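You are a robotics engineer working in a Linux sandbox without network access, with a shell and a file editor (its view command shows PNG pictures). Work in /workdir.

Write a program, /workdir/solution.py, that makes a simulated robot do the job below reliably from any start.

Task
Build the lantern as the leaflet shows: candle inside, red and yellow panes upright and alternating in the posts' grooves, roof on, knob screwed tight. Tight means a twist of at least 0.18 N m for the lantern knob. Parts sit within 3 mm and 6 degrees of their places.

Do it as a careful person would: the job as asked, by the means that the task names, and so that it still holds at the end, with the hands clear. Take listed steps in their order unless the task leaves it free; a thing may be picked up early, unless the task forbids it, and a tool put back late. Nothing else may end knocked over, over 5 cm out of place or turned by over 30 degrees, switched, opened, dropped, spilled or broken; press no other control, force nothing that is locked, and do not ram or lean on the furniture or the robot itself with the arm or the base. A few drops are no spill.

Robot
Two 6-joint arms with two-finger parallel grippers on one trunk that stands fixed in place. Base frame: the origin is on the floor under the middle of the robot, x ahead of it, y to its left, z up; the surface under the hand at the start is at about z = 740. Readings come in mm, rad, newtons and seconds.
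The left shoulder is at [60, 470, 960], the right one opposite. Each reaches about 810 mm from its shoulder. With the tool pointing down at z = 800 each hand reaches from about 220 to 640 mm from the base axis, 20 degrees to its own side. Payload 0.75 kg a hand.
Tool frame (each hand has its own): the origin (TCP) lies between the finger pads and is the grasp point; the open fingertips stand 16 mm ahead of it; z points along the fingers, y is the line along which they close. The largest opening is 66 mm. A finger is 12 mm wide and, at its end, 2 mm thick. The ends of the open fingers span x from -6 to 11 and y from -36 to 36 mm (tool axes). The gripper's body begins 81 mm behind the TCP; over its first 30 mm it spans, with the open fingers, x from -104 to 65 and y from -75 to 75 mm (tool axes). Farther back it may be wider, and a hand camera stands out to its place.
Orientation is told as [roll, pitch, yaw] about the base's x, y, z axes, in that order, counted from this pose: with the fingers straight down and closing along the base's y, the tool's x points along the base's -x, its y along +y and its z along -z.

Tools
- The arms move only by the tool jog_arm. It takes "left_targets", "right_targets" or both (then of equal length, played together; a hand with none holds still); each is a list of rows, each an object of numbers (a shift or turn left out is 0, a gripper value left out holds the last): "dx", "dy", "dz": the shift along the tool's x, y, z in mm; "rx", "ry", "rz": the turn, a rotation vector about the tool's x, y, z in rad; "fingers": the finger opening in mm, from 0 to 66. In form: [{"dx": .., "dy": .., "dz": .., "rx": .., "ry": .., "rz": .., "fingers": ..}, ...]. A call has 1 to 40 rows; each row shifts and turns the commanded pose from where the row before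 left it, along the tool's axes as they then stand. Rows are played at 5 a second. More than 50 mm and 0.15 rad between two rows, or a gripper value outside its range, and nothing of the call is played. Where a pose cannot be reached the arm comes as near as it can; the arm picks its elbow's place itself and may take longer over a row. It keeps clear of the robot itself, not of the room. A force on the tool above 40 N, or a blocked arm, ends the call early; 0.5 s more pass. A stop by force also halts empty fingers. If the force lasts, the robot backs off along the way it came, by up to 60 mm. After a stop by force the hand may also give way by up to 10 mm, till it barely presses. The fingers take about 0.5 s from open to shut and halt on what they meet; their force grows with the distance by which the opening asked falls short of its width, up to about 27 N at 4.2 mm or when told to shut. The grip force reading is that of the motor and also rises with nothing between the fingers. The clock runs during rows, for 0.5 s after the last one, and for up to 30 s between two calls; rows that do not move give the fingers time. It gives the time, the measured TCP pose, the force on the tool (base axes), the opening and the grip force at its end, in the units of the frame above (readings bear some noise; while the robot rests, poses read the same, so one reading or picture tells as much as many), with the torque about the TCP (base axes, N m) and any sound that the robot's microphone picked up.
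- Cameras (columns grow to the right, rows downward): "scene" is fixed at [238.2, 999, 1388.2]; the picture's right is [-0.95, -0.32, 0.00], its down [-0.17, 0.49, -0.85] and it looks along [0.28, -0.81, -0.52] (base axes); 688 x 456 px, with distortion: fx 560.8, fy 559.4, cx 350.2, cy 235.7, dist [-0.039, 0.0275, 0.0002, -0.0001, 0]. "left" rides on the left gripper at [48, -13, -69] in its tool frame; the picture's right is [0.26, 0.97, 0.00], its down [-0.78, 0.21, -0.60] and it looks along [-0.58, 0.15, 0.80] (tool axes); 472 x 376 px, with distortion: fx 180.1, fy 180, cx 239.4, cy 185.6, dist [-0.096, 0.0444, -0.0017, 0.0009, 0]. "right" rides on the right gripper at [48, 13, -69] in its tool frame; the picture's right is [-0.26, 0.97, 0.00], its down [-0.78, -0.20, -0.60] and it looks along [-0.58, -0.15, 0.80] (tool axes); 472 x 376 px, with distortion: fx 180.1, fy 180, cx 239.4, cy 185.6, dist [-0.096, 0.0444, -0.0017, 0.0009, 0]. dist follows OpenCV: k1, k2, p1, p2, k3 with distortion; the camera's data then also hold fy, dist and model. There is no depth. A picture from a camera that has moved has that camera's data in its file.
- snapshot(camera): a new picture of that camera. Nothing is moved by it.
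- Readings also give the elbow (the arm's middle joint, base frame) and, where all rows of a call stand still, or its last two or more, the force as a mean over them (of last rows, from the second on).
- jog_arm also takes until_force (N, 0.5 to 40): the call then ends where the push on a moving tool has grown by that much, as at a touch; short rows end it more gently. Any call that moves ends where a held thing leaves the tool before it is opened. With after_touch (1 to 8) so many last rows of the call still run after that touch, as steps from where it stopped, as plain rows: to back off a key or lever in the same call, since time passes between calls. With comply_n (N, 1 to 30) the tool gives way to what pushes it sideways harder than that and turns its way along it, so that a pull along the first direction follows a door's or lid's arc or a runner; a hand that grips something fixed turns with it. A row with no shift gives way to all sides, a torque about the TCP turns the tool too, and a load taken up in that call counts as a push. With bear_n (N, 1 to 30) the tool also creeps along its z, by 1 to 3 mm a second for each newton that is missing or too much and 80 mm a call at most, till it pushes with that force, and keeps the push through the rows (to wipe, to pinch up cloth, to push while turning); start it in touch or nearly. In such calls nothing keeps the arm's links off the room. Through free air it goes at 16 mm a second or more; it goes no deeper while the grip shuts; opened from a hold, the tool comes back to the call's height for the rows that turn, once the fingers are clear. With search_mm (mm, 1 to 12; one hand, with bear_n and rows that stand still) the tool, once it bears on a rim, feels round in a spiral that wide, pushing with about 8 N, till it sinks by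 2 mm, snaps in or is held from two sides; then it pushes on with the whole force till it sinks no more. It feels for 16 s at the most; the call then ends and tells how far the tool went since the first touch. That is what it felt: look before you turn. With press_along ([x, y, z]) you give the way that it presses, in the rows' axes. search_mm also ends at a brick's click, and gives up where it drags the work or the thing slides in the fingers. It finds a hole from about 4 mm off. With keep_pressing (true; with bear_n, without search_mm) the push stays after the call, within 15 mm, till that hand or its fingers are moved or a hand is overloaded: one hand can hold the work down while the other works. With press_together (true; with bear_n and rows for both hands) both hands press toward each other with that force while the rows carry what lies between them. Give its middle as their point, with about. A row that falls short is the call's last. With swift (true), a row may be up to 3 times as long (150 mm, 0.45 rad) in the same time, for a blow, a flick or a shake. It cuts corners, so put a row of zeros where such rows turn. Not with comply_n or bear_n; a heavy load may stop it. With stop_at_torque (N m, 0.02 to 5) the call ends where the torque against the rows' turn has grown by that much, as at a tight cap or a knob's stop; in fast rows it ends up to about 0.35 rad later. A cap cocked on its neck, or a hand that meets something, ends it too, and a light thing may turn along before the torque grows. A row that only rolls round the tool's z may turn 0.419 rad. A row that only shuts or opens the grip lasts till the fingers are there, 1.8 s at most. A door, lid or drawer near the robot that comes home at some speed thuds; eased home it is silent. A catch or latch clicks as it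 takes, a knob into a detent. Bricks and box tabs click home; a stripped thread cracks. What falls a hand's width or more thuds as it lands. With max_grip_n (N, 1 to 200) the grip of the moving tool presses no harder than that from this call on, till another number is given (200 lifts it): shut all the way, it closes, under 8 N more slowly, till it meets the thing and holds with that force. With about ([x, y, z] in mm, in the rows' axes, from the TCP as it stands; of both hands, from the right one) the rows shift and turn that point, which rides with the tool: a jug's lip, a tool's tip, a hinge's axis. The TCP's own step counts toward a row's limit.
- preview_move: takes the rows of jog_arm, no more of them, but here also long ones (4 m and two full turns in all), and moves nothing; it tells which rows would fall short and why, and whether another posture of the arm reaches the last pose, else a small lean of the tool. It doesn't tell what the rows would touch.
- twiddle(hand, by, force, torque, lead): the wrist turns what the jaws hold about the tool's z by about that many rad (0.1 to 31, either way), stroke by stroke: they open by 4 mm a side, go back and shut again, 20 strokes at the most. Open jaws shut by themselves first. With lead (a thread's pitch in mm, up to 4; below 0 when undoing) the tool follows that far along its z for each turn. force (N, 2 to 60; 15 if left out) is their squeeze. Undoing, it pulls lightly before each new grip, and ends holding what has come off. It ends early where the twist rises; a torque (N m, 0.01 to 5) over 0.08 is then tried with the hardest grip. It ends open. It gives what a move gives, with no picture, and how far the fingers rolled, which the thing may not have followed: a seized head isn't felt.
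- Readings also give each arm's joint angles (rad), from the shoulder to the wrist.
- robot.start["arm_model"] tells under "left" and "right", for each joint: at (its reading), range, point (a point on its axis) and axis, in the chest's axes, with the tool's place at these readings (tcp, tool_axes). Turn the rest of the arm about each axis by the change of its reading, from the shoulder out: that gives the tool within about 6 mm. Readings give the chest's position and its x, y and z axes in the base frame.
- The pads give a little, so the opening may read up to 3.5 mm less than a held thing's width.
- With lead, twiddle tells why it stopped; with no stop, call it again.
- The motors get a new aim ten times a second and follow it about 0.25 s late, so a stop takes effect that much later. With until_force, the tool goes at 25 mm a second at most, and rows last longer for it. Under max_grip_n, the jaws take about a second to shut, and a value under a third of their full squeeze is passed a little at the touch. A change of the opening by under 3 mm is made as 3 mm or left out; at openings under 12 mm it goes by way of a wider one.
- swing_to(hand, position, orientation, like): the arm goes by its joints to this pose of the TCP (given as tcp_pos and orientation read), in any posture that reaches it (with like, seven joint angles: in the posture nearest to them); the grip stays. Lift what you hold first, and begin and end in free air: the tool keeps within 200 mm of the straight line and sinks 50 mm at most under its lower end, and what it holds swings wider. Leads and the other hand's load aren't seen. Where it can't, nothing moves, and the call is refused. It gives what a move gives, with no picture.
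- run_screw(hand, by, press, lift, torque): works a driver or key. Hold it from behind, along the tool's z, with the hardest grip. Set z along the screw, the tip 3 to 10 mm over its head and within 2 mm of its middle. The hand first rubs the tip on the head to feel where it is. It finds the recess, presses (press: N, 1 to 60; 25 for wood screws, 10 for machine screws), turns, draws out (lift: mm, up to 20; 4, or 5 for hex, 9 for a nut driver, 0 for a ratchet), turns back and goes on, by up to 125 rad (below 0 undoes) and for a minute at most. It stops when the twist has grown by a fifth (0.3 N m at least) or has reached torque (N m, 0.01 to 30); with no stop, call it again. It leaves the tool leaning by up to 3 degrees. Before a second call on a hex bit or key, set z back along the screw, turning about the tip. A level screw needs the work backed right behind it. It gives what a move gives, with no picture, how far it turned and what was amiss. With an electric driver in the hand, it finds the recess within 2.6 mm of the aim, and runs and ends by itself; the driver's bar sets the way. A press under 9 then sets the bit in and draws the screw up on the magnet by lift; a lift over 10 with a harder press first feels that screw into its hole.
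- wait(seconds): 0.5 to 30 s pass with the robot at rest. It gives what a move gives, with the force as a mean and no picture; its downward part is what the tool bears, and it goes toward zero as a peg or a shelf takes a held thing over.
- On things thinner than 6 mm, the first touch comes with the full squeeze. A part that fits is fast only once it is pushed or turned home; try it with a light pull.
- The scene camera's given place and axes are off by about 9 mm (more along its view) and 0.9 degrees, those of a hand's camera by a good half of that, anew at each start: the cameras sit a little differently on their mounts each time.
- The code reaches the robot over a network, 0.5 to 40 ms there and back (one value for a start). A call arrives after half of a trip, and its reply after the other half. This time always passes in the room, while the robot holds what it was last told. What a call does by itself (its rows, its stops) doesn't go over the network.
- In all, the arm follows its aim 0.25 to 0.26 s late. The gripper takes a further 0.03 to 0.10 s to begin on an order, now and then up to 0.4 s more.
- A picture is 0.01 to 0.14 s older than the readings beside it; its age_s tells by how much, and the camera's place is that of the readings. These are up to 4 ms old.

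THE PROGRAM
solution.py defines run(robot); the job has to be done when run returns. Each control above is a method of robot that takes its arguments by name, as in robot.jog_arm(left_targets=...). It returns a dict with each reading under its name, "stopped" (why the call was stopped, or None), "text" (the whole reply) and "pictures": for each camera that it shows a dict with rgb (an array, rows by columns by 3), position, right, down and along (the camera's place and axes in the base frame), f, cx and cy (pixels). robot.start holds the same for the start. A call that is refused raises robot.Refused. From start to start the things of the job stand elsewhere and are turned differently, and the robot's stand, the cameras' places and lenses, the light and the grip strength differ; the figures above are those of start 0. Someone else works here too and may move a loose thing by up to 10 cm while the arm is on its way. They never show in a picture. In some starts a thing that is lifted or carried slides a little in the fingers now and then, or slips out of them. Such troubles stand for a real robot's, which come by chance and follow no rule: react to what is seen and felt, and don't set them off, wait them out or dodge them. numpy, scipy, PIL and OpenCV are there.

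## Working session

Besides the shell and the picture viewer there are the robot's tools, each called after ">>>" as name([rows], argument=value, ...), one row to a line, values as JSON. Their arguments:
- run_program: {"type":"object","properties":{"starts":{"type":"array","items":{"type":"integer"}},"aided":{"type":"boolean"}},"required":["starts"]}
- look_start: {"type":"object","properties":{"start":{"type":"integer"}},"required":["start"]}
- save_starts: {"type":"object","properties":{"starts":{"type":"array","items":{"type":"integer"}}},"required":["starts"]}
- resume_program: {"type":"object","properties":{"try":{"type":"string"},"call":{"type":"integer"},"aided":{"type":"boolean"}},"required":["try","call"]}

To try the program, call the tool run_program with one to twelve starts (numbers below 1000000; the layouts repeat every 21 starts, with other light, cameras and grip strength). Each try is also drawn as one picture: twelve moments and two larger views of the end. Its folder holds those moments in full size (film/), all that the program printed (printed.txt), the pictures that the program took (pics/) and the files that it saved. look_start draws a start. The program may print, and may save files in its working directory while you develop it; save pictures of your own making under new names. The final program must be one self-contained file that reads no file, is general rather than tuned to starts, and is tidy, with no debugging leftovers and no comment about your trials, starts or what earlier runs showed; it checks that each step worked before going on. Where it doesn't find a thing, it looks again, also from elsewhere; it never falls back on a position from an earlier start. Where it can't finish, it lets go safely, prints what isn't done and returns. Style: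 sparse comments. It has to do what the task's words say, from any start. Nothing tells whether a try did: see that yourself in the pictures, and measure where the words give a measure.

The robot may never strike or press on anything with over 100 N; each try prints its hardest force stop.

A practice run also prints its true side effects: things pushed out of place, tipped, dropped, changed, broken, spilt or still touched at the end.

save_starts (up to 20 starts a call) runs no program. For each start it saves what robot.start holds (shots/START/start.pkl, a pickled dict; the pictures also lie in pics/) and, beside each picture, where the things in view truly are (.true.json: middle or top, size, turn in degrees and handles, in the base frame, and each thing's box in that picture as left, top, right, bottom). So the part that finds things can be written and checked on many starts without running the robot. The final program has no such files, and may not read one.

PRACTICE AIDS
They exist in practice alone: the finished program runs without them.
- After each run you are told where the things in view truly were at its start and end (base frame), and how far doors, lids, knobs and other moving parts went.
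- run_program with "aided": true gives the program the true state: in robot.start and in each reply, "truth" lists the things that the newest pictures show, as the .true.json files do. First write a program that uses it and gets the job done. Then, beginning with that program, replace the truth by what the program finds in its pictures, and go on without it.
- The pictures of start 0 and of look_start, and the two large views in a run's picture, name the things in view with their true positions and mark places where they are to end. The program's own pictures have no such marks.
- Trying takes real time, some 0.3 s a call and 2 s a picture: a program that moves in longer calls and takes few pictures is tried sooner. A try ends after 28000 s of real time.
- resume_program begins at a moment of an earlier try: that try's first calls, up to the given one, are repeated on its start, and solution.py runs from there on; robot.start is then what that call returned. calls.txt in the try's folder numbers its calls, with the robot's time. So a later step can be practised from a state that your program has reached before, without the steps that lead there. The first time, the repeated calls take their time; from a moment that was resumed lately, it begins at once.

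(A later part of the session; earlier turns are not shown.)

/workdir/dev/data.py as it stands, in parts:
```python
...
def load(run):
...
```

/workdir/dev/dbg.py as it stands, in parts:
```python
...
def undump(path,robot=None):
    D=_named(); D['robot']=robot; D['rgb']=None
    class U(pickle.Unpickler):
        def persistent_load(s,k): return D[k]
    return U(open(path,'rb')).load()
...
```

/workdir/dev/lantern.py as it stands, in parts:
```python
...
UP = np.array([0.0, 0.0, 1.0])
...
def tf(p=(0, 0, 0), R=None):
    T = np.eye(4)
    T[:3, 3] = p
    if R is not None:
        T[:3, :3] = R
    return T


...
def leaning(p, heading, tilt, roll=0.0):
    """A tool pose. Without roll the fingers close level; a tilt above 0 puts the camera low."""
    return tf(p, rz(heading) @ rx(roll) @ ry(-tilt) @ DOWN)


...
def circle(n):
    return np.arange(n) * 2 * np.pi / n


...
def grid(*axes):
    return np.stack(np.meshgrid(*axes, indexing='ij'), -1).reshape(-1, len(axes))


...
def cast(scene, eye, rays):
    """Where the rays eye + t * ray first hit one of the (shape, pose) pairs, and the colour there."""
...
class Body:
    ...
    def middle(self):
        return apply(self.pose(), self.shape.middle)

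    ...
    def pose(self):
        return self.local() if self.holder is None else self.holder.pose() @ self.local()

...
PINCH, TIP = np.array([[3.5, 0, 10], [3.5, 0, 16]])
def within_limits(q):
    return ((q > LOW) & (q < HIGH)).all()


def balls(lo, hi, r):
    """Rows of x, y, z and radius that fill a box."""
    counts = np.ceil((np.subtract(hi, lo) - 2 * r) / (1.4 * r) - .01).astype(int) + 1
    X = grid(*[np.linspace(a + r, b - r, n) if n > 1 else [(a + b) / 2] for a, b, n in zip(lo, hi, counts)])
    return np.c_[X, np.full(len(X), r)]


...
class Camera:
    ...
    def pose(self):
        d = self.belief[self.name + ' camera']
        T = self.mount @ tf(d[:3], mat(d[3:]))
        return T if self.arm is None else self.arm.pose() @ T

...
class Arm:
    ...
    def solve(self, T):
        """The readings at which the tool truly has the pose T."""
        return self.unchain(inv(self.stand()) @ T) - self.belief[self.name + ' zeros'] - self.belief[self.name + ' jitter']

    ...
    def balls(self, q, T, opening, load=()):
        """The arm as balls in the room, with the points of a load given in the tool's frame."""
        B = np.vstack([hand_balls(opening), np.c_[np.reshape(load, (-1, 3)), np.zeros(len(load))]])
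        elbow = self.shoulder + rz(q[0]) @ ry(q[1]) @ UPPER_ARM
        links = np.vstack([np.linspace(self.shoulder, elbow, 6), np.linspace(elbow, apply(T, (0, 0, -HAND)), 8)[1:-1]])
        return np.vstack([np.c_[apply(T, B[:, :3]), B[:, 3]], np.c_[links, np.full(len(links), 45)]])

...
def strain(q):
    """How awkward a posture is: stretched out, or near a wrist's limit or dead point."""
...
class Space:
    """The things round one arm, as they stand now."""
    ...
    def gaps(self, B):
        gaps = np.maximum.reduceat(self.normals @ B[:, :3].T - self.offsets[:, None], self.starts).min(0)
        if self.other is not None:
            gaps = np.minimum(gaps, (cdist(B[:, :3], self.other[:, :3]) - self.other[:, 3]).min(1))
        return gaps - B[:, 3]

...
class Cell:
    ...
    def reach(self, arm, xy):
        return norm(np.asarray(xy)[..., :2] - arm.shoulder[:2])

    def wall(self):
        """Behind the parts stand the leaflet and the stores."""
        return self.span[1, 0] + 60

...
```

View /workdir/tmp/m.png

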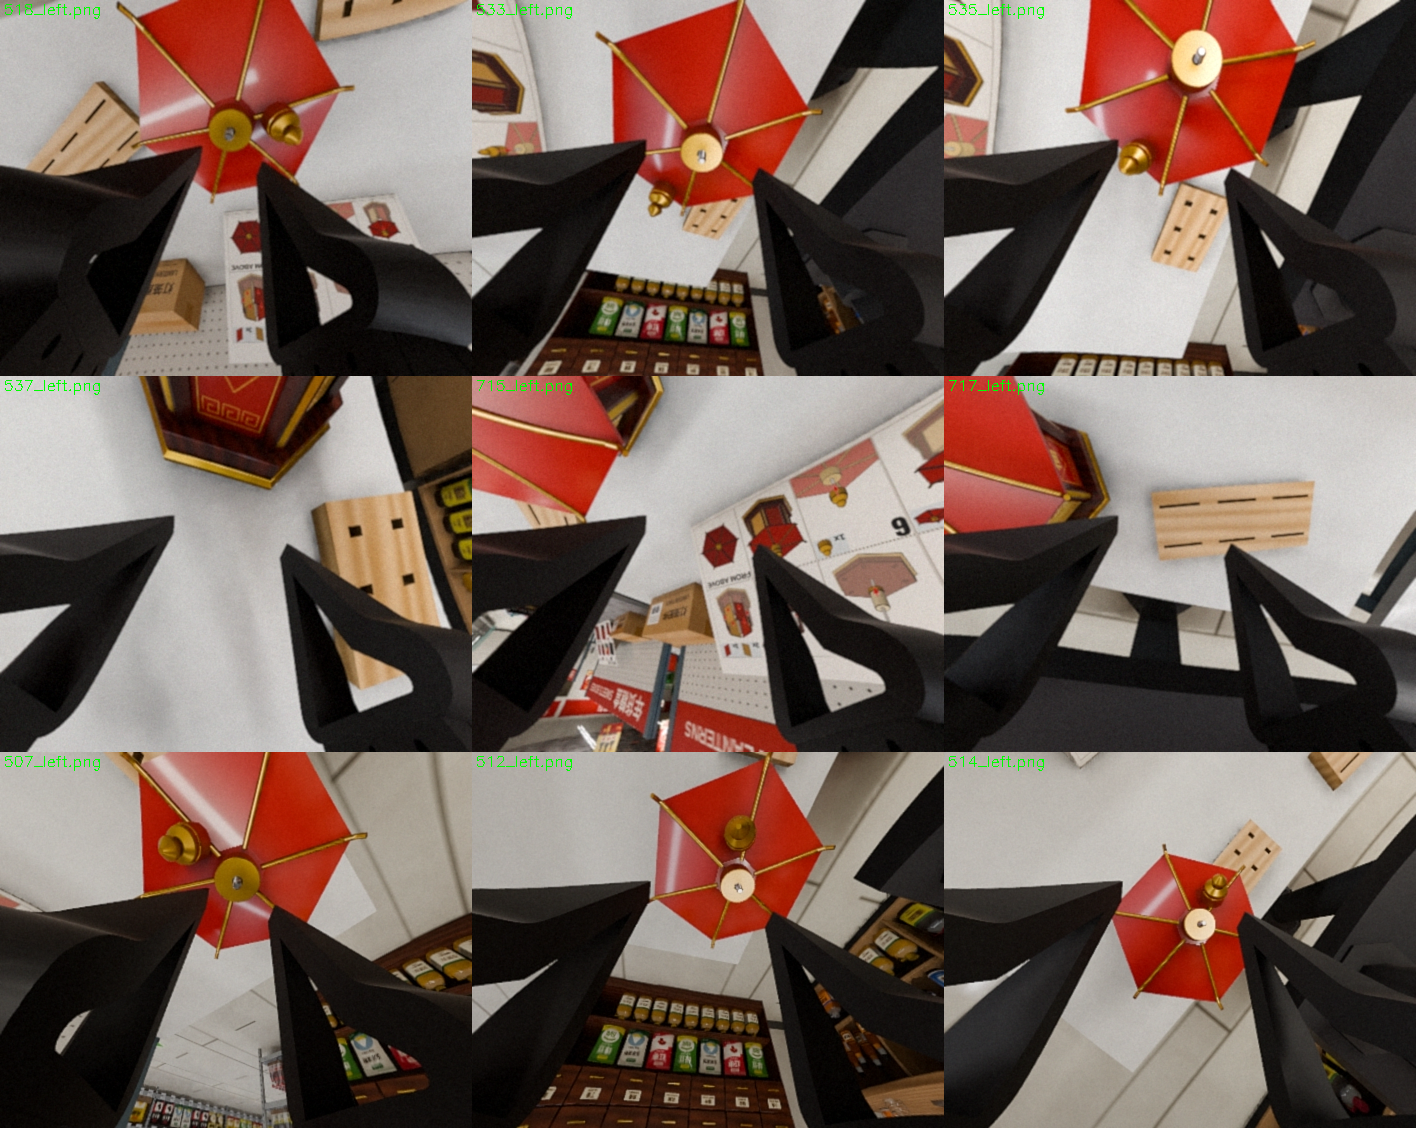

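```bash
cd /workdir; ls runs/064_start200/ck | sort -V | tail -8; ls runs/064_start203/ck | sort -V | tail -5;  ls runs/064_start204/ck | sort -V | tail -12; cat dev/dbg.py; sed -n 92,190p src/g_plans.py
```

```text
s461.pkl
s463.pkl
s468.pkl
s471.pkl
s473.pkl
s480.pkl
s488.pkl
s494.pkl
s457.pkl
s465.pkl
s473.pkl
s485.pkl
s487.pkl
s701.pkl
s708.pkl
s714.pkl
s719.pkl
s730.pkl
s739.pkl
s750.pkl
s758.pkl
s766.pkl
s774.pkl
s782.pkl
s791.pkl
import pickle, time, os
import lantern as LN
from lantern import *
np.set_printoptions(precision=2,suppress=True,linewidth=200)
def draw(view,s=2,tint=True):
    im=cv2.resize(view.rgb[...,::-1],None,fx=s,fy=s,interpolation=cv2.INTER_CUBIC)
    if tint:
        m=cv2.resize((~view.free).astype('uint8'),None,fx=s,fy=s); im[cv2.morphologyEx(m,cv2.MORPH_GRADIENT,np.ones((2,2)))>0]=(255,120,0)
    for b,E in getattr(view,'outlines',{}).items():
        uv=getattr(E,'final',E.uv); miss=np.abs(((uv-E.found)*E.normal).sum(1))
        for u,w,m in zip(uv,E.weight,miss):
            x,y=np.round((u+.5)*s-.5).astype(int); im[max(y,0):y+(2 if s>2 else 1),max(x,0):x+(2 if s>2 else 1)]=(0,255,0) if w>0 and m<1 else (255,0,255)
    return im
class Rec:
    """records all calls"""
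    def __init__(s,robot): s.robot=robot; s.log=[('start',{},robot.start)]; s.start=robot.start; s.Refused=robot.Refused; s.truth=robot.start.get('truth'); s.n=0
    def __getattr__(s,n):
        def f(**k):
            r=getattr(s.robot,n)(**k); s.n+=1; s.log.append((n,k,{**r,'pictures':{c:{x:y for x,y in p.items() if x!='rgb'} for c,p in (r.get('pictures') or {}).items()}}))
            if r.get('truth'): s.truth=r['truth']
            if r.get('stopped'): print('   STOP',s.n,n,r['stopped'][:150])
            elif 'out of reach' in r.get('text',''): print('   REACH',s.n,r['text'].splitlines()[-1][:150])
            return r
        return f
    def save(s): pickle.dump(s.log,open('log.pkl','wb'))
    def true(s,name): return [(t['centre'],t['yaw'],t['tilt']) for t in s.truth if name in t['name']]
def hook(rec,quiet=False):
    os.makedirs('ov',exist_ok=True); ab=LN.absorb
    def absorb(belief,view,camera,bodies,backdrop):
        bodies=list(bodies); ab(belief,view,camera,bodies,backdrop)
        for b,E in view.outlines.items(): E.final=view.project(apply(b.pose(),E.X))
        if not bodies or 'finger' in bodies[0].name: return
        cv2.imwrite(f'ov/{rec.n:04d}_{camera.name}.jpg',draw(view,3),[1,88])
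        if not quiet: print(f'  [{rec.n} {camera.name}]',' '.join(f"{b.name.replace(' ','')}:{b.fit:.2f}/{b.points}" for b in bodies if b.points))
    LN.absorb=absorb
def from_truth(c,T,s=10):
    def one(n): return [t for t in T if n in t['name']]
    sg=[s,s,0,0,0,s/100]
    for b,n in ((c.base,'base'),(c.roof,'roof'),(c.candle,'candle')):
        t=one(n)[0]; b.put(None,flat(*t['centre'][:2],np.radians(t['yaw'])),sg if n!='candle' else [s,s,0,0,0,0])
    t=one('knob')[0]; c.knob.put(None,flat(*t['centre'][:2],np.radians(t['yaw']),754)@turn(ry(np.pi/2))@lift(-20),[0,s,s,.2,0,0])
    ts=one('post'); c.post_rack.put(None,flat(*np.mean([t['centre'][:2] for t in ts],0),np.radians(ts[0]['yaw'])),sg)
    for k,p in enumerate(c.posts): p.put(c.post_rack,tf((25*(1-2*(k//3)),55*(k%3-1),22.)),[.2,.2,0,.005,.005,.02])
    ts=one('pane'); c.pane_rack.put(None,flat(*np.mean([t['centre'][:2] for t in ts],0),np.radians(ts[0]['yaw']))@tf((0,2.8,0)),sg)
    for k,p in enumerate(c.panes): p.put(c.pane_rack,tf((93*(k%3-1),32*(2*(k//3)-1),8.),rx(.052)),[.4,.3,0,.01,.002,.005])
    for k,p in enumerate(c.panes): p.shape=PANES[RED if k%2 else YELLOW]
    X=np.vstack([apply(b.pose(),b.shape.corners) for b in c.bodies])[:,:2]; c.span=np.array([X.min(0),X.max(0)])
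def _named():
    D={n:getattr(LN,n) for n in ('BASE','ROOF','CANDLE','KNOB','POST_RACK','PANE_RACK','POST')}
    D.update({f'pane{k}':v for k,v in enumerate(PANES.values())}); D.update({f'tip{k}':v for k,v in FINGERTIPS.items()})
    for n in dir(LN):
        if n.endswith('_HANDLING'): D.update({f'{n}{k}':h for k,h in enumerate(getattr(LN,n).holds)})
    return D
def dump(c,path,extra=None):
    ids={id(v):k for k,v in _named().items()}; ids[id(c.robot)]='robot'
    class P(pickle.Pickler):
        def persistent_id(s,o): return 'rgb' if isinstance(o,np.ndarray) and o.ndim==3 and o.shape[0]>300 else ids.get(id(o))
    with open(path,'wb') as f: P(f).dump((c,extra))
def undump(path,robot=None):
    D=_named(); D['robot']=robot; D['rgb']=None
    class U(pickle.Unpickler):
        def persistent_load(s,k): return D[k]
    return U(open(path,'rb')).load()
def dumps(rec,d='ck'):
    os.makedirs(d,exist_ok=True); sg=Job.sight; ns=Job.next_step; rc=Job.recover
    def sight(c,arm,*b,**k): dump(c,f'{d}/s{rec.n+1}.pkl',(arm,b,k)); return sg(c,arm,*b,**k)
    def next_step(c): dump(c,f'{d}/c{rec.n}.pkl'); f=ns(c); print(f'STEP {f.__name__} call {rec.n}'); return f
    def recover(c): dump(c,f'{d}/r{rec.n}.pkl'); return rc(c)
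    Job.sight=sight; Job.next_step=next_step; Job.recover=recover
def st(a,tag='',goal=None):
    r=a.reply; T=a.pose(); n=a.name
    e='' if goal is None else (inv(goal)@T)[:3,3].round(1)
    if tag=='shut': print(f"   {tag} n={a.robot.n} t={r['time']:.0f} err={e} w={a.opening}")
def tb(c,e):
    import traceback
    print('  TROUBLE',getattr(c.robot,'n',''),e,'@'+'/'.join(f.name for f in traceback.extract_tb(e.__traceback__)[1:]))
def sp(c,body,seat,tag):
    tip=(0,0,-TENON*(body in c.posts))
    D=inv(c.base.pose()@seat)@body.pose(); a=body.holder; r=a.reply
    x=f" inhand={(c.belief[body.name]*[1,1,1,57,57,57]).round(1)} fit={body.fit:.2f}/{body.points}"
    if tag=='inspected': return print('   insp'+x)
    print(f"   {tag:8s} t={r['time']:.0f} tip={(apply(D,tip)-tip).round(1)} rot={(rv(D[:3,:3])*57.3).round(1)} Fz={r[a.name+'_wrist_force'][2]}"+(x if tag[:4]=='over' and not body.name.startswith(('post','pane')) else ''))
LN.st=st; LN.sp=sp; LN.tb=tb
def near(rec,c,body):
    n=body.name.split()[0]; m=body.middle(); L=sorted(rec.true(n),key=lambda t:norm(t[0]-m)); print('   TRUE',body.name,L[:1],'est',m.round(1),round(np.degrees(yaw_of(body.pose()))))
def calibrate(c):
    big=[c.base,c.roof,c.post_rack,c.pane_rack]
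    for a,R in ((c.left,c.post_rack),(c.right,c.pane_rack)):
        p=R.pose()[:3,3]; d=p[:2]-a.shoulder[:2]; h=np.arctan2(d[1],d[0]); p=np.r_[a.shoulder[:2]+unit(d)*min(norm(d),430),1020]
        for i,(dh,t) in enumerate(((0,0),(-1.3*a.side,0),(-2.2*a.side,-.5),(1.2*a.side,-.3))):
            c.go(a,leaning(p,h+dh,t),40); c.look(a,big if i<2 else None,fingers=True)
        park(c,a)
def park(c,a): c.park(a)

def slide_test(c,arm,tag):
    if not hasattr(c.robot,'snapshot'): return
    body=c.held(arm); b=c.belief; views=[c.look_around([]),c.look(arm,[])]; x,P,seat=b.x,b.P,body.seat; z0=body.middle()[2]; out=[]
    for drop in (-16,-8,0,8,16):
        b.x,b.P=x.copy(),P.copy(); body.seat=inv(arm.pose())@lift(-drop)@arm.pose()@seat; c.doubt(body,2); o=[]
        for v in views:
            c.take_in(v); o.append((round(body.fit,2),body.points))
        out.append((o,round(z0-body.middle()[2],1)))
    b.x,b.P,body.seat=x,P,seat
    print('SLIDE',tag,body.name.split()[0],body.grasp.hold.tilt,repr(out).replace('np.float64',''))
LN.slide_test=slide_test
        (np.pi, -60, 80, .5), (np.pi, -45, 85, .8))], 2,
    rescues=[Hold((0, -5 - abs(abs(tilt) - 90) / 14, height), np.sign(tilt) * np.pi / 2, tilt, PANE_WIDTH,
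                  abs(height - 45) / 40 + abs(abs(tilt) - 90) / 20, False)
             for height in (12, 30, 54, 96) for tilt in (90, -90, 70, -70, 110, -110, 50, -50, 130, -130)]
    + [Hold((x, 0, height), 0, tilt, 3, 1, False) for x, height, tilt in (
        (0, 16, 180), (0, 16, 150), (0, 16, -150), (-19, 25, 90), (19, 25, -90), (-19, 25, 125), (19, 25, -125))])

MEETING_TURNS = Rotation.from_euler('yxz', grid(circle(16), (-.35, 0, .35), (-.5, 0, .5))).as_matrix()
MEETING_PLACES = grid((330, 400, 470, 530), (-110, 0, 110), (960, 1040))


def taking(G):
    return np.stack([G @ lift(-50), G @ lift(-22), G, lift(25) @ G], -3)


def placing(G, entry):
    return np.stack([lift(entry + 20) @ G, lift(entry / 2) @ G, G, G @ lift(-35)], -3)


class Planner(Rescue):
    def first_grasps(self, space, body, handling):
        if body.holder is space.arm:
            yield Plan(0, body, [body.grasp])
        holds = handling.holds + (handling.rescues if body.holder is None and body.tumbled else [])
        for hold in () if body.holder in self.arms else holds:
            G = body.pose() @ handling.spins @ hold.pose
            slope = np.abs(G[:, 2, 1])
            costs = hold.cost + 6 * slope
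            if body is self.base:
                # From far out it has to be slid, and tips less with a low grip.
                costs += space.arm.overreach(G) * (hold.pose[2, 3] / 400) ** 3
            options = space.ranked(taking(G), hold.opening, np.where(slope > .45, np.inf, costs))
            open_above = ((cost, k) for cost, k in options
                          if all(space.room(lift(h) @ G[k], HAND_BALLS) > 4 for h in (12, 36, 48, 60, 75)))
            for cost, k in islice(open_above, 6 if handling.level else 1):
                yield Plan(cost + self.mishaps[space.arm, hold], body, [Grasp(space.arm, hold, handling.spins[k])])

    def meeting(self, spaces, body, giver, taker):
        """The (cost, pose) of the thing in the air at which it passes most easily from hand to hand."""
        tools = {giver.arm: giver.hold.pose, taker.arm: taker.spin @ taker.hold.pose}
        across = apply(tools[self.left], (0, 0, -HAND)) - apply(tools[self.right], (0, 0, -HAND))
        R = MEETING_TURNS @ Rotation.align_vectors([(0, 1, 0)], [across])[0].as_matrix()
        M = np.tile(np.eye(4), (len(MEETING_PLACES), len(R), 1, 1))
        M[..., :3, :3], M[..., :3, 3] = R, MEETING_PLACES[:, None] - R @ giver.hold.pose[:3, 3]
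        M = M.reshape(-1, 4, 4)
        guess, best = (1 - M[:, 2, 2]) / 2 + 1.5 * self.brink(M[:, :3, 3]), (np.inf, None)
        ways = {arm: np.stack([M @ G @ lift(-55), M @ G], 1) for arm, G in tools.items()}
        postures = {arm: arm.solve(way.reshape(-1, 4, 4)).reshape(-1, 2, 6) for arm, way in ways.items()}
        for Q in postures.values():
            guess = guess + np.maximum(strain(Q[:, 0]), strain(Q[:, 1]))
        for k in np.argsort(guess)[:60]:
            if guess[k] >= best[0] - .2:
                break
            if spaces[giver.arm].gaps(np.pad(apply(M[k], body.shape.points), ((0, 0), (0, 1)))).min() > 25:
                cost = guess[k] + sum(spaces[arm].tightness(postures[arm][k], ways[arm][k], 45, 30) for arm in tools)
                best = min(best, (cost, M[k]), key=first)
        return best

    def can_carry(self, space, body, grasp, target, entry):
        G = body.pose() @ grasp.spin @ grasp.hold.pose
        start = G if body.holder is grasp.arm else lift(25) @ G
        ends = grasp.arm.solve(np.array([start, lift(entry + 20) @ target @ grasp.hold.pose]))
        route = Route(space, grasp.hold.width, self.bulk(body, G), level=True)
        return np.isfinite(ends).all() and route.find(*ends, 25) is not None

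    def choose(self, bodies, handling, targets, entry=None, costs=0.0):
        """The easiest plan to bring one of some like things to one of the targets, if need be from hand to hand.

        With an entry the targets are seats that begin to engage at that height, else places on the table."""
        without = {body: {arm: Space(self, arm, [body], alone=True) for arm in self.arms} for body in [None, *bodies]}
        queue = sorted(plan for space in without[None].values() for body in bodies
                       for plan in self.first_grasps(space, body, handling))
        done, best = set(), Plan(np.inf, None, [])
        while queue and queue[0].cost < best.cost - .2:
            plan = heappop(queue)
            body, last, after = plan.body, plan.grasps[-1], without[plan.body]
            if (last.arm, last.hold) in done:
                continue
            if len(plan.grasps) > 1 and last.meeting is None:
                more, last.meeting = self.meeting(after, body, plan.grasps[-2], last)
                heappush(queue, Plan(plan.cost + more, body, plan.grasps))
                continue
            if not handling.level:
                done.add((last.arm, last.hold))
            if last.hold.final or entry is None:
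                ways = placing(np.array(targets) @ last.hold.pose, entry or 10)
                for cost, k in after[last.arm].ranked(ways, last.hold.width + 12, plan.cost + costs, best.cost):
                    if not handling.level or self.can_carry(after[last.arm], body, last, targets[k], entry or 10):
                        best = Plan(cost, body, plan.grasps, targets[k])
                        break
            for cost, hold, spin in handling.passes(last.hold) if len(plan.grasps) < 3 else ():
                taker = Grasp(self.other(last.arm), hold, spin)
                heappush(queue, Plan(plan.cost + 3 + cost + self.mishaps[taker.arm, hold], body, plan.grasps + [taker]))
        return best if best.grasps else None
```

```bash
cd /workdir/dev; cat > oor.py <<'E'
from dbg import *
c=undump('/workdir/runs/064_start200/ck/c507.pkl')[0]; b=c.knob; m=b.middle(); print(m,c.base.pose()[:3,3],c.span,c.wall(),[(x.name,x.middle().round()) for x in c.bodies if x.holder is None], b.pose()[:3,2])
top=m+UP*(200-cast([(b.shape,b.pose())],m+200*UP,-UP[None])[0][0]); print(top)
for arm in c.arms:
    print(arm.name,c.reach(arm,m)); sp_=Space(c,arm,[b],alone=True); res=[]
    for h,t in grid(circle(72),np.radians(np.arange(-80,81,5))):
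        G=leaning(top+2.5*UP,h,t)@tf(-TIP); q=arm.solve(G)
        if within_limits(q):
            B=arm.balls(q,G,0); g=sp_.gaps(B); res.append((round(g.min(),1),round(np.degrees(h)),round(np.degrees(t)),float(strain(q).round(1)),q.round(2),B[g.argmin()].round()))
    for r in sorted(res,key=first)[::-1][:8]: print(r)
E
python3 oor.py; sed -n 1,12p /workdir/runs/064_start200/out.txt | cut -c1-150; python3 - <<'E'
import pickle
L=pickle.load(open('/workdir/runs/064_start200/log.pkl','rb')); print(L[0][2]['arm_model']['left']['range'])
E
```

```text
[657.47  35.88 752.35] [437.71 129.15 740.  ] [[ 365.9  -340.28]
 [ 726.46  490.08]] 786.4580099018649 [('base', array([438., 129., 840.])), ('knob', array([657.,  36., 752.])), ('post rack', array([422., 346., 751.])), ('pane rack', array([ 512., -196.,  750.]))] [-0.91  0.25 -0.33]
[657.47  35.88 766.98]
left 738.5344022076998
(np.float64(-16.5), 135, -45, inf, array([-0.6 ,  1.2 ,  0.68, -0.25,  0.5 , -2.78]), array([548., 145., 920.,  48.]))
(np.float64(-23.6), 150, -45, inf, array([-0.67,  1.2 ,  0.7 ,  0.25,  0.48,  2.82]), array([458., 162., 947.,  45.]))
(np.float64(-24.3), 325, 50, 4.8, array([-0.65,  1.16,  0.8 ,  0.1 ,  0.31, -0.11]), array([524., 129., 911.,  48.]))
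(np.float64(-25.2), 320, 50, 4.9, array([-0.62,  1.17,  0.79, -0.17,  0.32,  0.22]), array([533., 141., 911.,  48.]))
(np.float64(-25.2), 315, 50, 5.6, array([-0.6 ,  1.18,  0.77, -0.4 ,  0.37,  0.5 ]), array([542., 151., 911.,  48.]))
(np.float64(-25.2), 310, 50, inf, array([-0.58,  1.2 ,  0.73, -0.54,  0.44,  0.71]), array([553., 161., 911.,  48.]))
(np.float64(-26.0), 305, 65, inf, array([-0.53,  1.19,  0.91, -1.65,  0.41,  1.86]), array([546., 195., 864.,  48.]))
(np.float64(-26.1), 330, 50, 5.1, array([-0.67,  1.17,  0.79,  0.37,  0.34, -0.43]), array([516., 117., 911.,  48.]))
right 782.8745392574891
    counts [9, 5, 9, 9]
    spot knob 0.92@[ 693. -235.] 0.92@[ 692. -234.] 0.76@[ 692. -233.]
    spot knob 0.85@[ 691. -235.] 0.81@[ 691. -234.] 0.80@[ 690. -234.]
    spot candle 0.81@[ 384. -130.] 0.80@[ 384. -130.] 0.41@[595. 832.]
    spot candle 0.70@[ 382. -133.] 0.70@[ 382. -132.] 0.69@[ 383. -133.]
    redness [0.24 0.58 0.25 0.67 0.35 0.61]
    watch base:0.91/23 roof:1.00/64 candle:1.00/67 knob:0.93/30 post r:1.00/30 pane r:1.00/132 []
STEP arrange call 35
site [438. 130.] cost 2.4 now inf []
fetch base 0.5 l-30 [438. 130. 740.]
   shut n=44 t=128 err=[-2.1 -1.2  1. ] w=5.7
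    sight ['base'] 1.0 [0.73]
[[-3.05433, 3.05433], [-1.81514, 1.22173], [0.0, 0.0], [0.03491, 3.10669], [-3.05433, 3.05433], [-1.8326, 2.19911], [-3.05433, 3.05433]]
```

```bash
cd /workdir; sed -n 1,25p src/a_geom.py; grep -n -A32 "^def cast" src/*.py | cut -d- -f3-; sed -n 1,200p src/c_vision.py
```

```text
"""Builds the festival lantern: candle, posts, panes, roof, knob. Lengths in mm, angles in rad."""
from collections import Counter
from contextlib import contextmanager, suppress
from copy import copy
from functools import lru_cache
from heapq import heappop, heappush
from itertools import islice, product, takewhile

import cv2
import numpy as np
from scipy.ndimage import map_coordinates
from scipy.spatial import ConvexHull
from scipy.spatial.distance import cdist
from scipy.spatial.transform import Rotation

TABLE_Z = 740.0
SIXTH = np.pi / 3
UP = np.array([0.0, 0.0, 1.0])
DOWN = np.diag([-1.0, 1.0, -1.0])


class Trouble(Exception):
    """A step did not work."""


src/a_geom.py:192:def cast(scene, eye, rays):
    """Where the rays eye + t * ray first hit one of the (shape, pose) pairs, and the colour there."""
    t = np.full(len(rays), 1e9)
    colour = np.ones((len(rays), 3))
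    ways = unit(rays)
    for shape, T in scene:
        to_middle = apply(T, shape.middle) - eye
        near = np.flatnonzero(to_middle @ to_middle - (ways @ to_middle) ** 2 < shape.radius ** 2)
        if not len(near):
            continue
        origin = (eye - T[:3, 3]) @ T[:3, :3]
        local = (rays[near] @ T[:3, :3]).T
        for solid in shape.solids:
            slope = solid.normals @ local
            slope[np.abs(slope) < 1e-12] = 1e-12
            u = (solid.offsets - solid.normals @ origin)[:, None] / slope
            entries = np.where(slope < 0, u, -1e9)
            enter, leave = entries.max(0), np.where(slope > 0, u, 1e9).min(0)
            hit = (enter < leave) & (leave > 0) & (enter < t[near])
            t[near[hit]] = enter[hit]
            colour[near[hit]] = solid.colours[entries[:, hit].argmax(0)]
    return t, colour
# ---------------------------------------------------------------- pictures

TONE = np.array([[.3, .9, .5], [.4, -.9, .5], [.3, 0, -1]], np.float32)


class View:
    """One picture. T is the camera's pose, free marks the pixels that the fingers do not hide."""

    def __init__(self, picture):
        self.rgb = np.asarray(picture['rgb'])[..., :3]
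        self.height, self.width = self.rgb.shape[:2]
        self.f = np.array([picture['f'], picture.get('fy', picture['f'])], float)
        self.centre = np.array([picture['cx'], picture['cy']], float)
        self.dist = np.asarray(picture.get('dist', np.zeros(5)), float)
        u, _, v = np.linalg.svd(np.c_[picture['right'], picture['down'], picture['along']])
        self.told = tf(picture['position'], u @ v)
        self.T = self.told
        pixels = self.rgb.reshape(-1, 3)[::7].astype(float)
        bright = pixels.max(1)
        pale = pixels[(pixels.min(1) > .75 * bright) & (bright >= np.percentile(bright, 70))]
        white = np.median(pale, 0) if len(pale) > 50 else np.full(3, 200.0)
        self.img = (self.rgb / np.maximum(white, 120)).astype(np.float32)
        self.tone = self.img @ TONE
        self.free = np.ones((self.height, self.width), bool)
        self.blurs, self.outlines, self.camera, self.reading = {}, {}, None, None

    def blurred(self, blur):
        if blur not in self.blurs:
            self.blurs[blur] = cv2.GaussianBlur(self.tone, (0, 0), blur)
        return self.blurs[blur]

    def project(self, X):
        P = apply(inv(self.T), X)
        z = np.maximum(P[..., 2], 1.0)
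        x, y = P[..., 0] / z, P[..., 1] / z
        r = np.minimum(x * x + y * y, 4)
        k1, k2, p1, p2, k3 = self.dist
        g = 1 + r * (k1 + r * (k2 + r * k3))
        uv = np.stack([x * g + 2 * p1 * x * y + p2 * (r + 2 * x * x),
                       y * g + p1 * (r + 2 * y * y) + 2 * p2 * x * y], -1)
        return np.where(P[..., 2:] > 10, uv * self.f + self.centre, -1e4)

    def rays(self, uv):
        K = np.array([[self.f[0], 0, self.centre[0]], [0, self.f[1], self.centre[1]], [0, 0, 1]])
        xy = cv2.undistortPointsIter(np.asarray(uv, float).reshape(-1, 1, 2), K, self.dist, None, None, (3, 30, 1e-4))
        return np.c_[xy[:, 0], np.ones(len(xy))] @ self.T[:3, :3].T

    def sees(self, uv):
        u, v = uv[..., 0], uv[..., 1]
        inside = (u > 3) & (u < self.width - 4) & (v > 3) & (v < self.height - 4)
        return inside & self.free[np.clip(v + .5, 0, self.height - 1).astype(int),
                                  np.clip(u + .5, 0, self.width - 1).astype(int)]

    def render(self, scene):
        """The depth and the colour that a scene would have in this picture."""
        us, vs = np.arange(1, self.width + 2, 3), np.arange(1, self.height + 2, 3)
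        layers = np.column_stack(cast(scene, self.T[:3, 3], self.rays(grid(us, vs)))).astype(np.float32)
        image = layers.reshape(len(us), len(vs), 4).swapaxes(0, 1).repeat(3, 0).repeat(3, 1)[:self.height, :self.width]
        return image[..., 0], image[..., 1:]

    def hide(self, scene):
        self.free = self.free & (cv2.erode(self.render(scene)[0], np.ones((7, 7))) > 1e8)

    def hide_balls(self, B):
        mask = np.zeros(self.free.shape, np.uint8)
        depth = apply(inv(self.T), B[:, :3])[:, 2]
        for uv, z, r in zip(self.project(B[:, :3]), depth, B[:, 3]):
            if z > r and np.abs(uv).max() < 1500:
                cv2.circle(mask, tuple(np.round(uv).astype(int).tolist()), int(1.15 * r / z * self.f[0] + 3), 1, -1)
        self.free = self.free & (mask == 0)

    def sees_past(self, B, X):
        """Which points are in the picture and not in line with one of some balls."""
        to_balls = B[:, :3] - self.T[:3, 3]
        misses = norm(to_balls)[:, None] ** 2 - (to_balls @ unit(X - self.T[:3, 3]).T) ** 2
        return self.sees(self.project(X)) & (misses > (1.15 * B[:, 3:] + 6) ** 2).all(0)

    def slopes(self, X):
        """Pixels per mm of shift along each room axis: points x 2 x 3."""
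        return np.stack([self.project(X + d) - self.project(X - d) for d in np.eye(3) * .01], -1) * 50


def sample(image, uv):
    maps = uv.reshape(len(uv), -1, 2).astype(np.float32)
    parts = [cv2.remap(image, m[..., 0], m[..., 1], cv2.INTER_LINEAR, borderMode=cv2.BORDER_REPLICATE)
             for m in np.array_split(maps, len(maps) // 30000 + 1)]
    return np.concatenate(parts).reshape(uv.shape[:-1] + image.shape[2:])


class Outline:
    """The visible edge points of a shape, with the step in colour that is due across each."""

    def __init__(self, view, shape, T, others=(), gap=2.5):
        eye = view.T[:3, 3]
        origin = (eye - T[:3, 3]) @ T[:3, :3]
        front1, front2 = (((origin - shape.a) * n).sum(1) > 0 for n in (shape.n1, shape.n2))
        edge = np.flatnonzero(np.where(shape.smooth, front1 ^ front2, front1 | front2))
        a, b = unit(shape.a[edge] - origin), unit(shape.b[edge] - origin)
        pixels = norm(a - b) * view.f[0]
        count = np.clip(np.round(pixels / gap), pixels > .8, 80).astype(int)
        t = (np.arange(count.sum()) - np.repeat(np.cumsum(count) - count, count) + .5) / np.repeat(count, count)
        edge = np.repeat(edge, count)
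        near, far = norm(shape.a[edge] - origin), norm(shape.b[edge] - origin)
        t = t * near / (t * near + (1 - t) * far)
        X = shape.a[edge] + t[:, None] * (shape.b[edge] - shape.a[edge])
        keep = view.sees(view.project(apply(T, X)))
        edge, X, t = edge[keep], X[keep], t[keep]
        W = apply(T, X)
        uv, ray = view.project(W), W - eye
        along = unit(shape.b[edge] - shape.a[edge]) @ T[:3, :3].T
        side = unit(np.cross(ray, along)) * norm(ray)[:, None] / view.f[0]
        outward = (shape.n1[edge] + shape.n2[edge]) @ T[:3, :3].T * .03
        hit, colour = cast([(shape, T), *others], eye,
                           np.vstack([ray + outward] + [ray + k * side for k in (.7, -.7, 2, -2)]))
        colour = colour.reshape(5, len(ray), 3)
        step = (colour[1] - colour[2]) @ TONE
        normal = unit(view.project(W + .1 * along) - uv)[:, ::-1] * [-1, 1]
        normal *= np.sign(((view.project(W + side) - uv) * normal).sum(1))[:, None]
        clean = np.nan_to_num(norm(colour[3] - colour[1]) + norm(colour[4] - colour[2]), nan=9) < .25
        keep = ((1 - hit[:len(ray)]) * norm(ray) < .3) & (np.nan_to_num(norm(step)) > .11)
        self.edge, self.t, self.X, self.uv, self.normal, self.step, self.clean = (
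            v[keep] for v in (edge, t, X, uv, normal, step, clean))
        self.found, self.weight = self.uv, np.zeros(len(self.uv))

    def __len__(self):
        return len(self.uv)

    def agreement(self, view, uv, blur, pick=slice(None)):
        """How well the steps show at uv (trials x points x 2), from 0 to 1 for each trial."""
        image = view.blurred(blur)
        normal, step = self.normal[pick] * blur, self.step[pick]
        seen = sample(image, uv + normal) - sample(image, uv - normal)
        along = (seen * unit(step)).sum(-1)
        return (np.clip(along / (.35 * norm(step)), 0, 1) * np.clip(along / (norm(seen) + 1e-6), 0, 1)
                * view.sees(uv)).mean(-1)

    def match(self, view, reach, around=None):
        """Finds each point's step within reach pixels along its normal."""
        around = self.uv if around is None else around
        s = np.arange(-reach - 1.5, reach + 1.51, .5)
        tangent = self.normal[:, ::-1] * [1, -1]
        uv = (around[:, None, None] + s[None, :, None, None] * self.normal[:, None, None]
              + np.array([-1., 0, 1])[None, None, :, None] * tangent[:, None, None])
        profile = sample(view.tone, uv).mean(2)
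        seen, s = profile[:, 3:] - profile[:, :-3], (s[3:] + s[:-3]) / 2
        along = np.einsum('nsc,nc->ns', seen, unit(self.step))
        strength = np.minimum(along, .5 * norm(self.step)[:, None]) * np.clip(along / (norm(seen) + 1e-6), 0, 1)
        peak = (along[:, 1:-1] >= along[:, :-2]) & (along[:, 1:-1] > along[:, 2:])
        score = np.where(peak, strength[:, 1:-1] * (1 - .5 * (s[1:-1] / (reach + .5)) ** 2), 0)
        i, j = np.arange(len(self)), score.argmax(1) + 1
        a, b, c = along[i, j - 1], along[i, j], along[i, j + 1]
        offset = s[j] + .25 * np.clip((a - c) / np.minimum(a - 2 * b + c, -1e-6), -1, 1)
        self.found = around + offset[:, None] * self.normal
        self.weight = np.clip((score[i, j - 1] - .025) / .06, 0, 1) * np.where(self.clean, 1, .3) * view.sees(self.found)

    def misses(self, view, T):
        return ((view.project(apply(T, self.X)) - self.found) * self.normal).sum(1)

    def fit(self, view, T):
        good = (self.weight > 0) & (np.abs(self.misses(view, T)) < 1)
        return np.average(good, weights=np.minimum(norm(self.step), .5) * np.where(self.clean, 1, .4))


# ---------------------------------------------------------------- what is known

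class Belief:
    """One Gaussian over the arms' errors and the poses of all things, in named blocks."""

    def __init__(self):
        self.x, self.P, self.blocks = np.zeros(0), np.zeros((0, 0)), {}

    def reset(self, name, sigma):
        if name not in self.blocks:
            self.blocks[name] = np.arange(len(sigma)) + len(self.x)
            self.x, self.P = np.pad(self.x, (0, len(sigma))), np.pad(self.P, (0, len(sigma)))
        i = self.blocks[name]
        self.x[i] = self.P[i, :] = self.P[:, i] = 0
        self.loosen(name, sigma)

    def loosen(self, name, sigma, basis=None):
        i = self.blocks[name]
        root = np.diag(sigma) if basis is None else basis * sigma
        self.P[np.ix_(i, i)] += root @ root.T

    def __getitem__(self, name):
        return self.x[self.blocks[name]]

    def slopes(self, pose, names):
        """The twist of pose() per unit of each state."""
        J, start = np.zeros((6, len(self.x))), pose()
        for i in np.concatenate([self.blocks[n] for n in names]):
            if self.P[i, i] > 0:
                self.x[i] += 1e-5
                moved = pose()
                self.x[i] -= 1e-5
                S = moved[:3, :3] @ start[:3, :3].T
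                J[:, i] = np.r_[moved[:3, 3] - start[:3, 3], S[2, 1], S[0, 2], S[1, 0]] * 1e5
        return J
```

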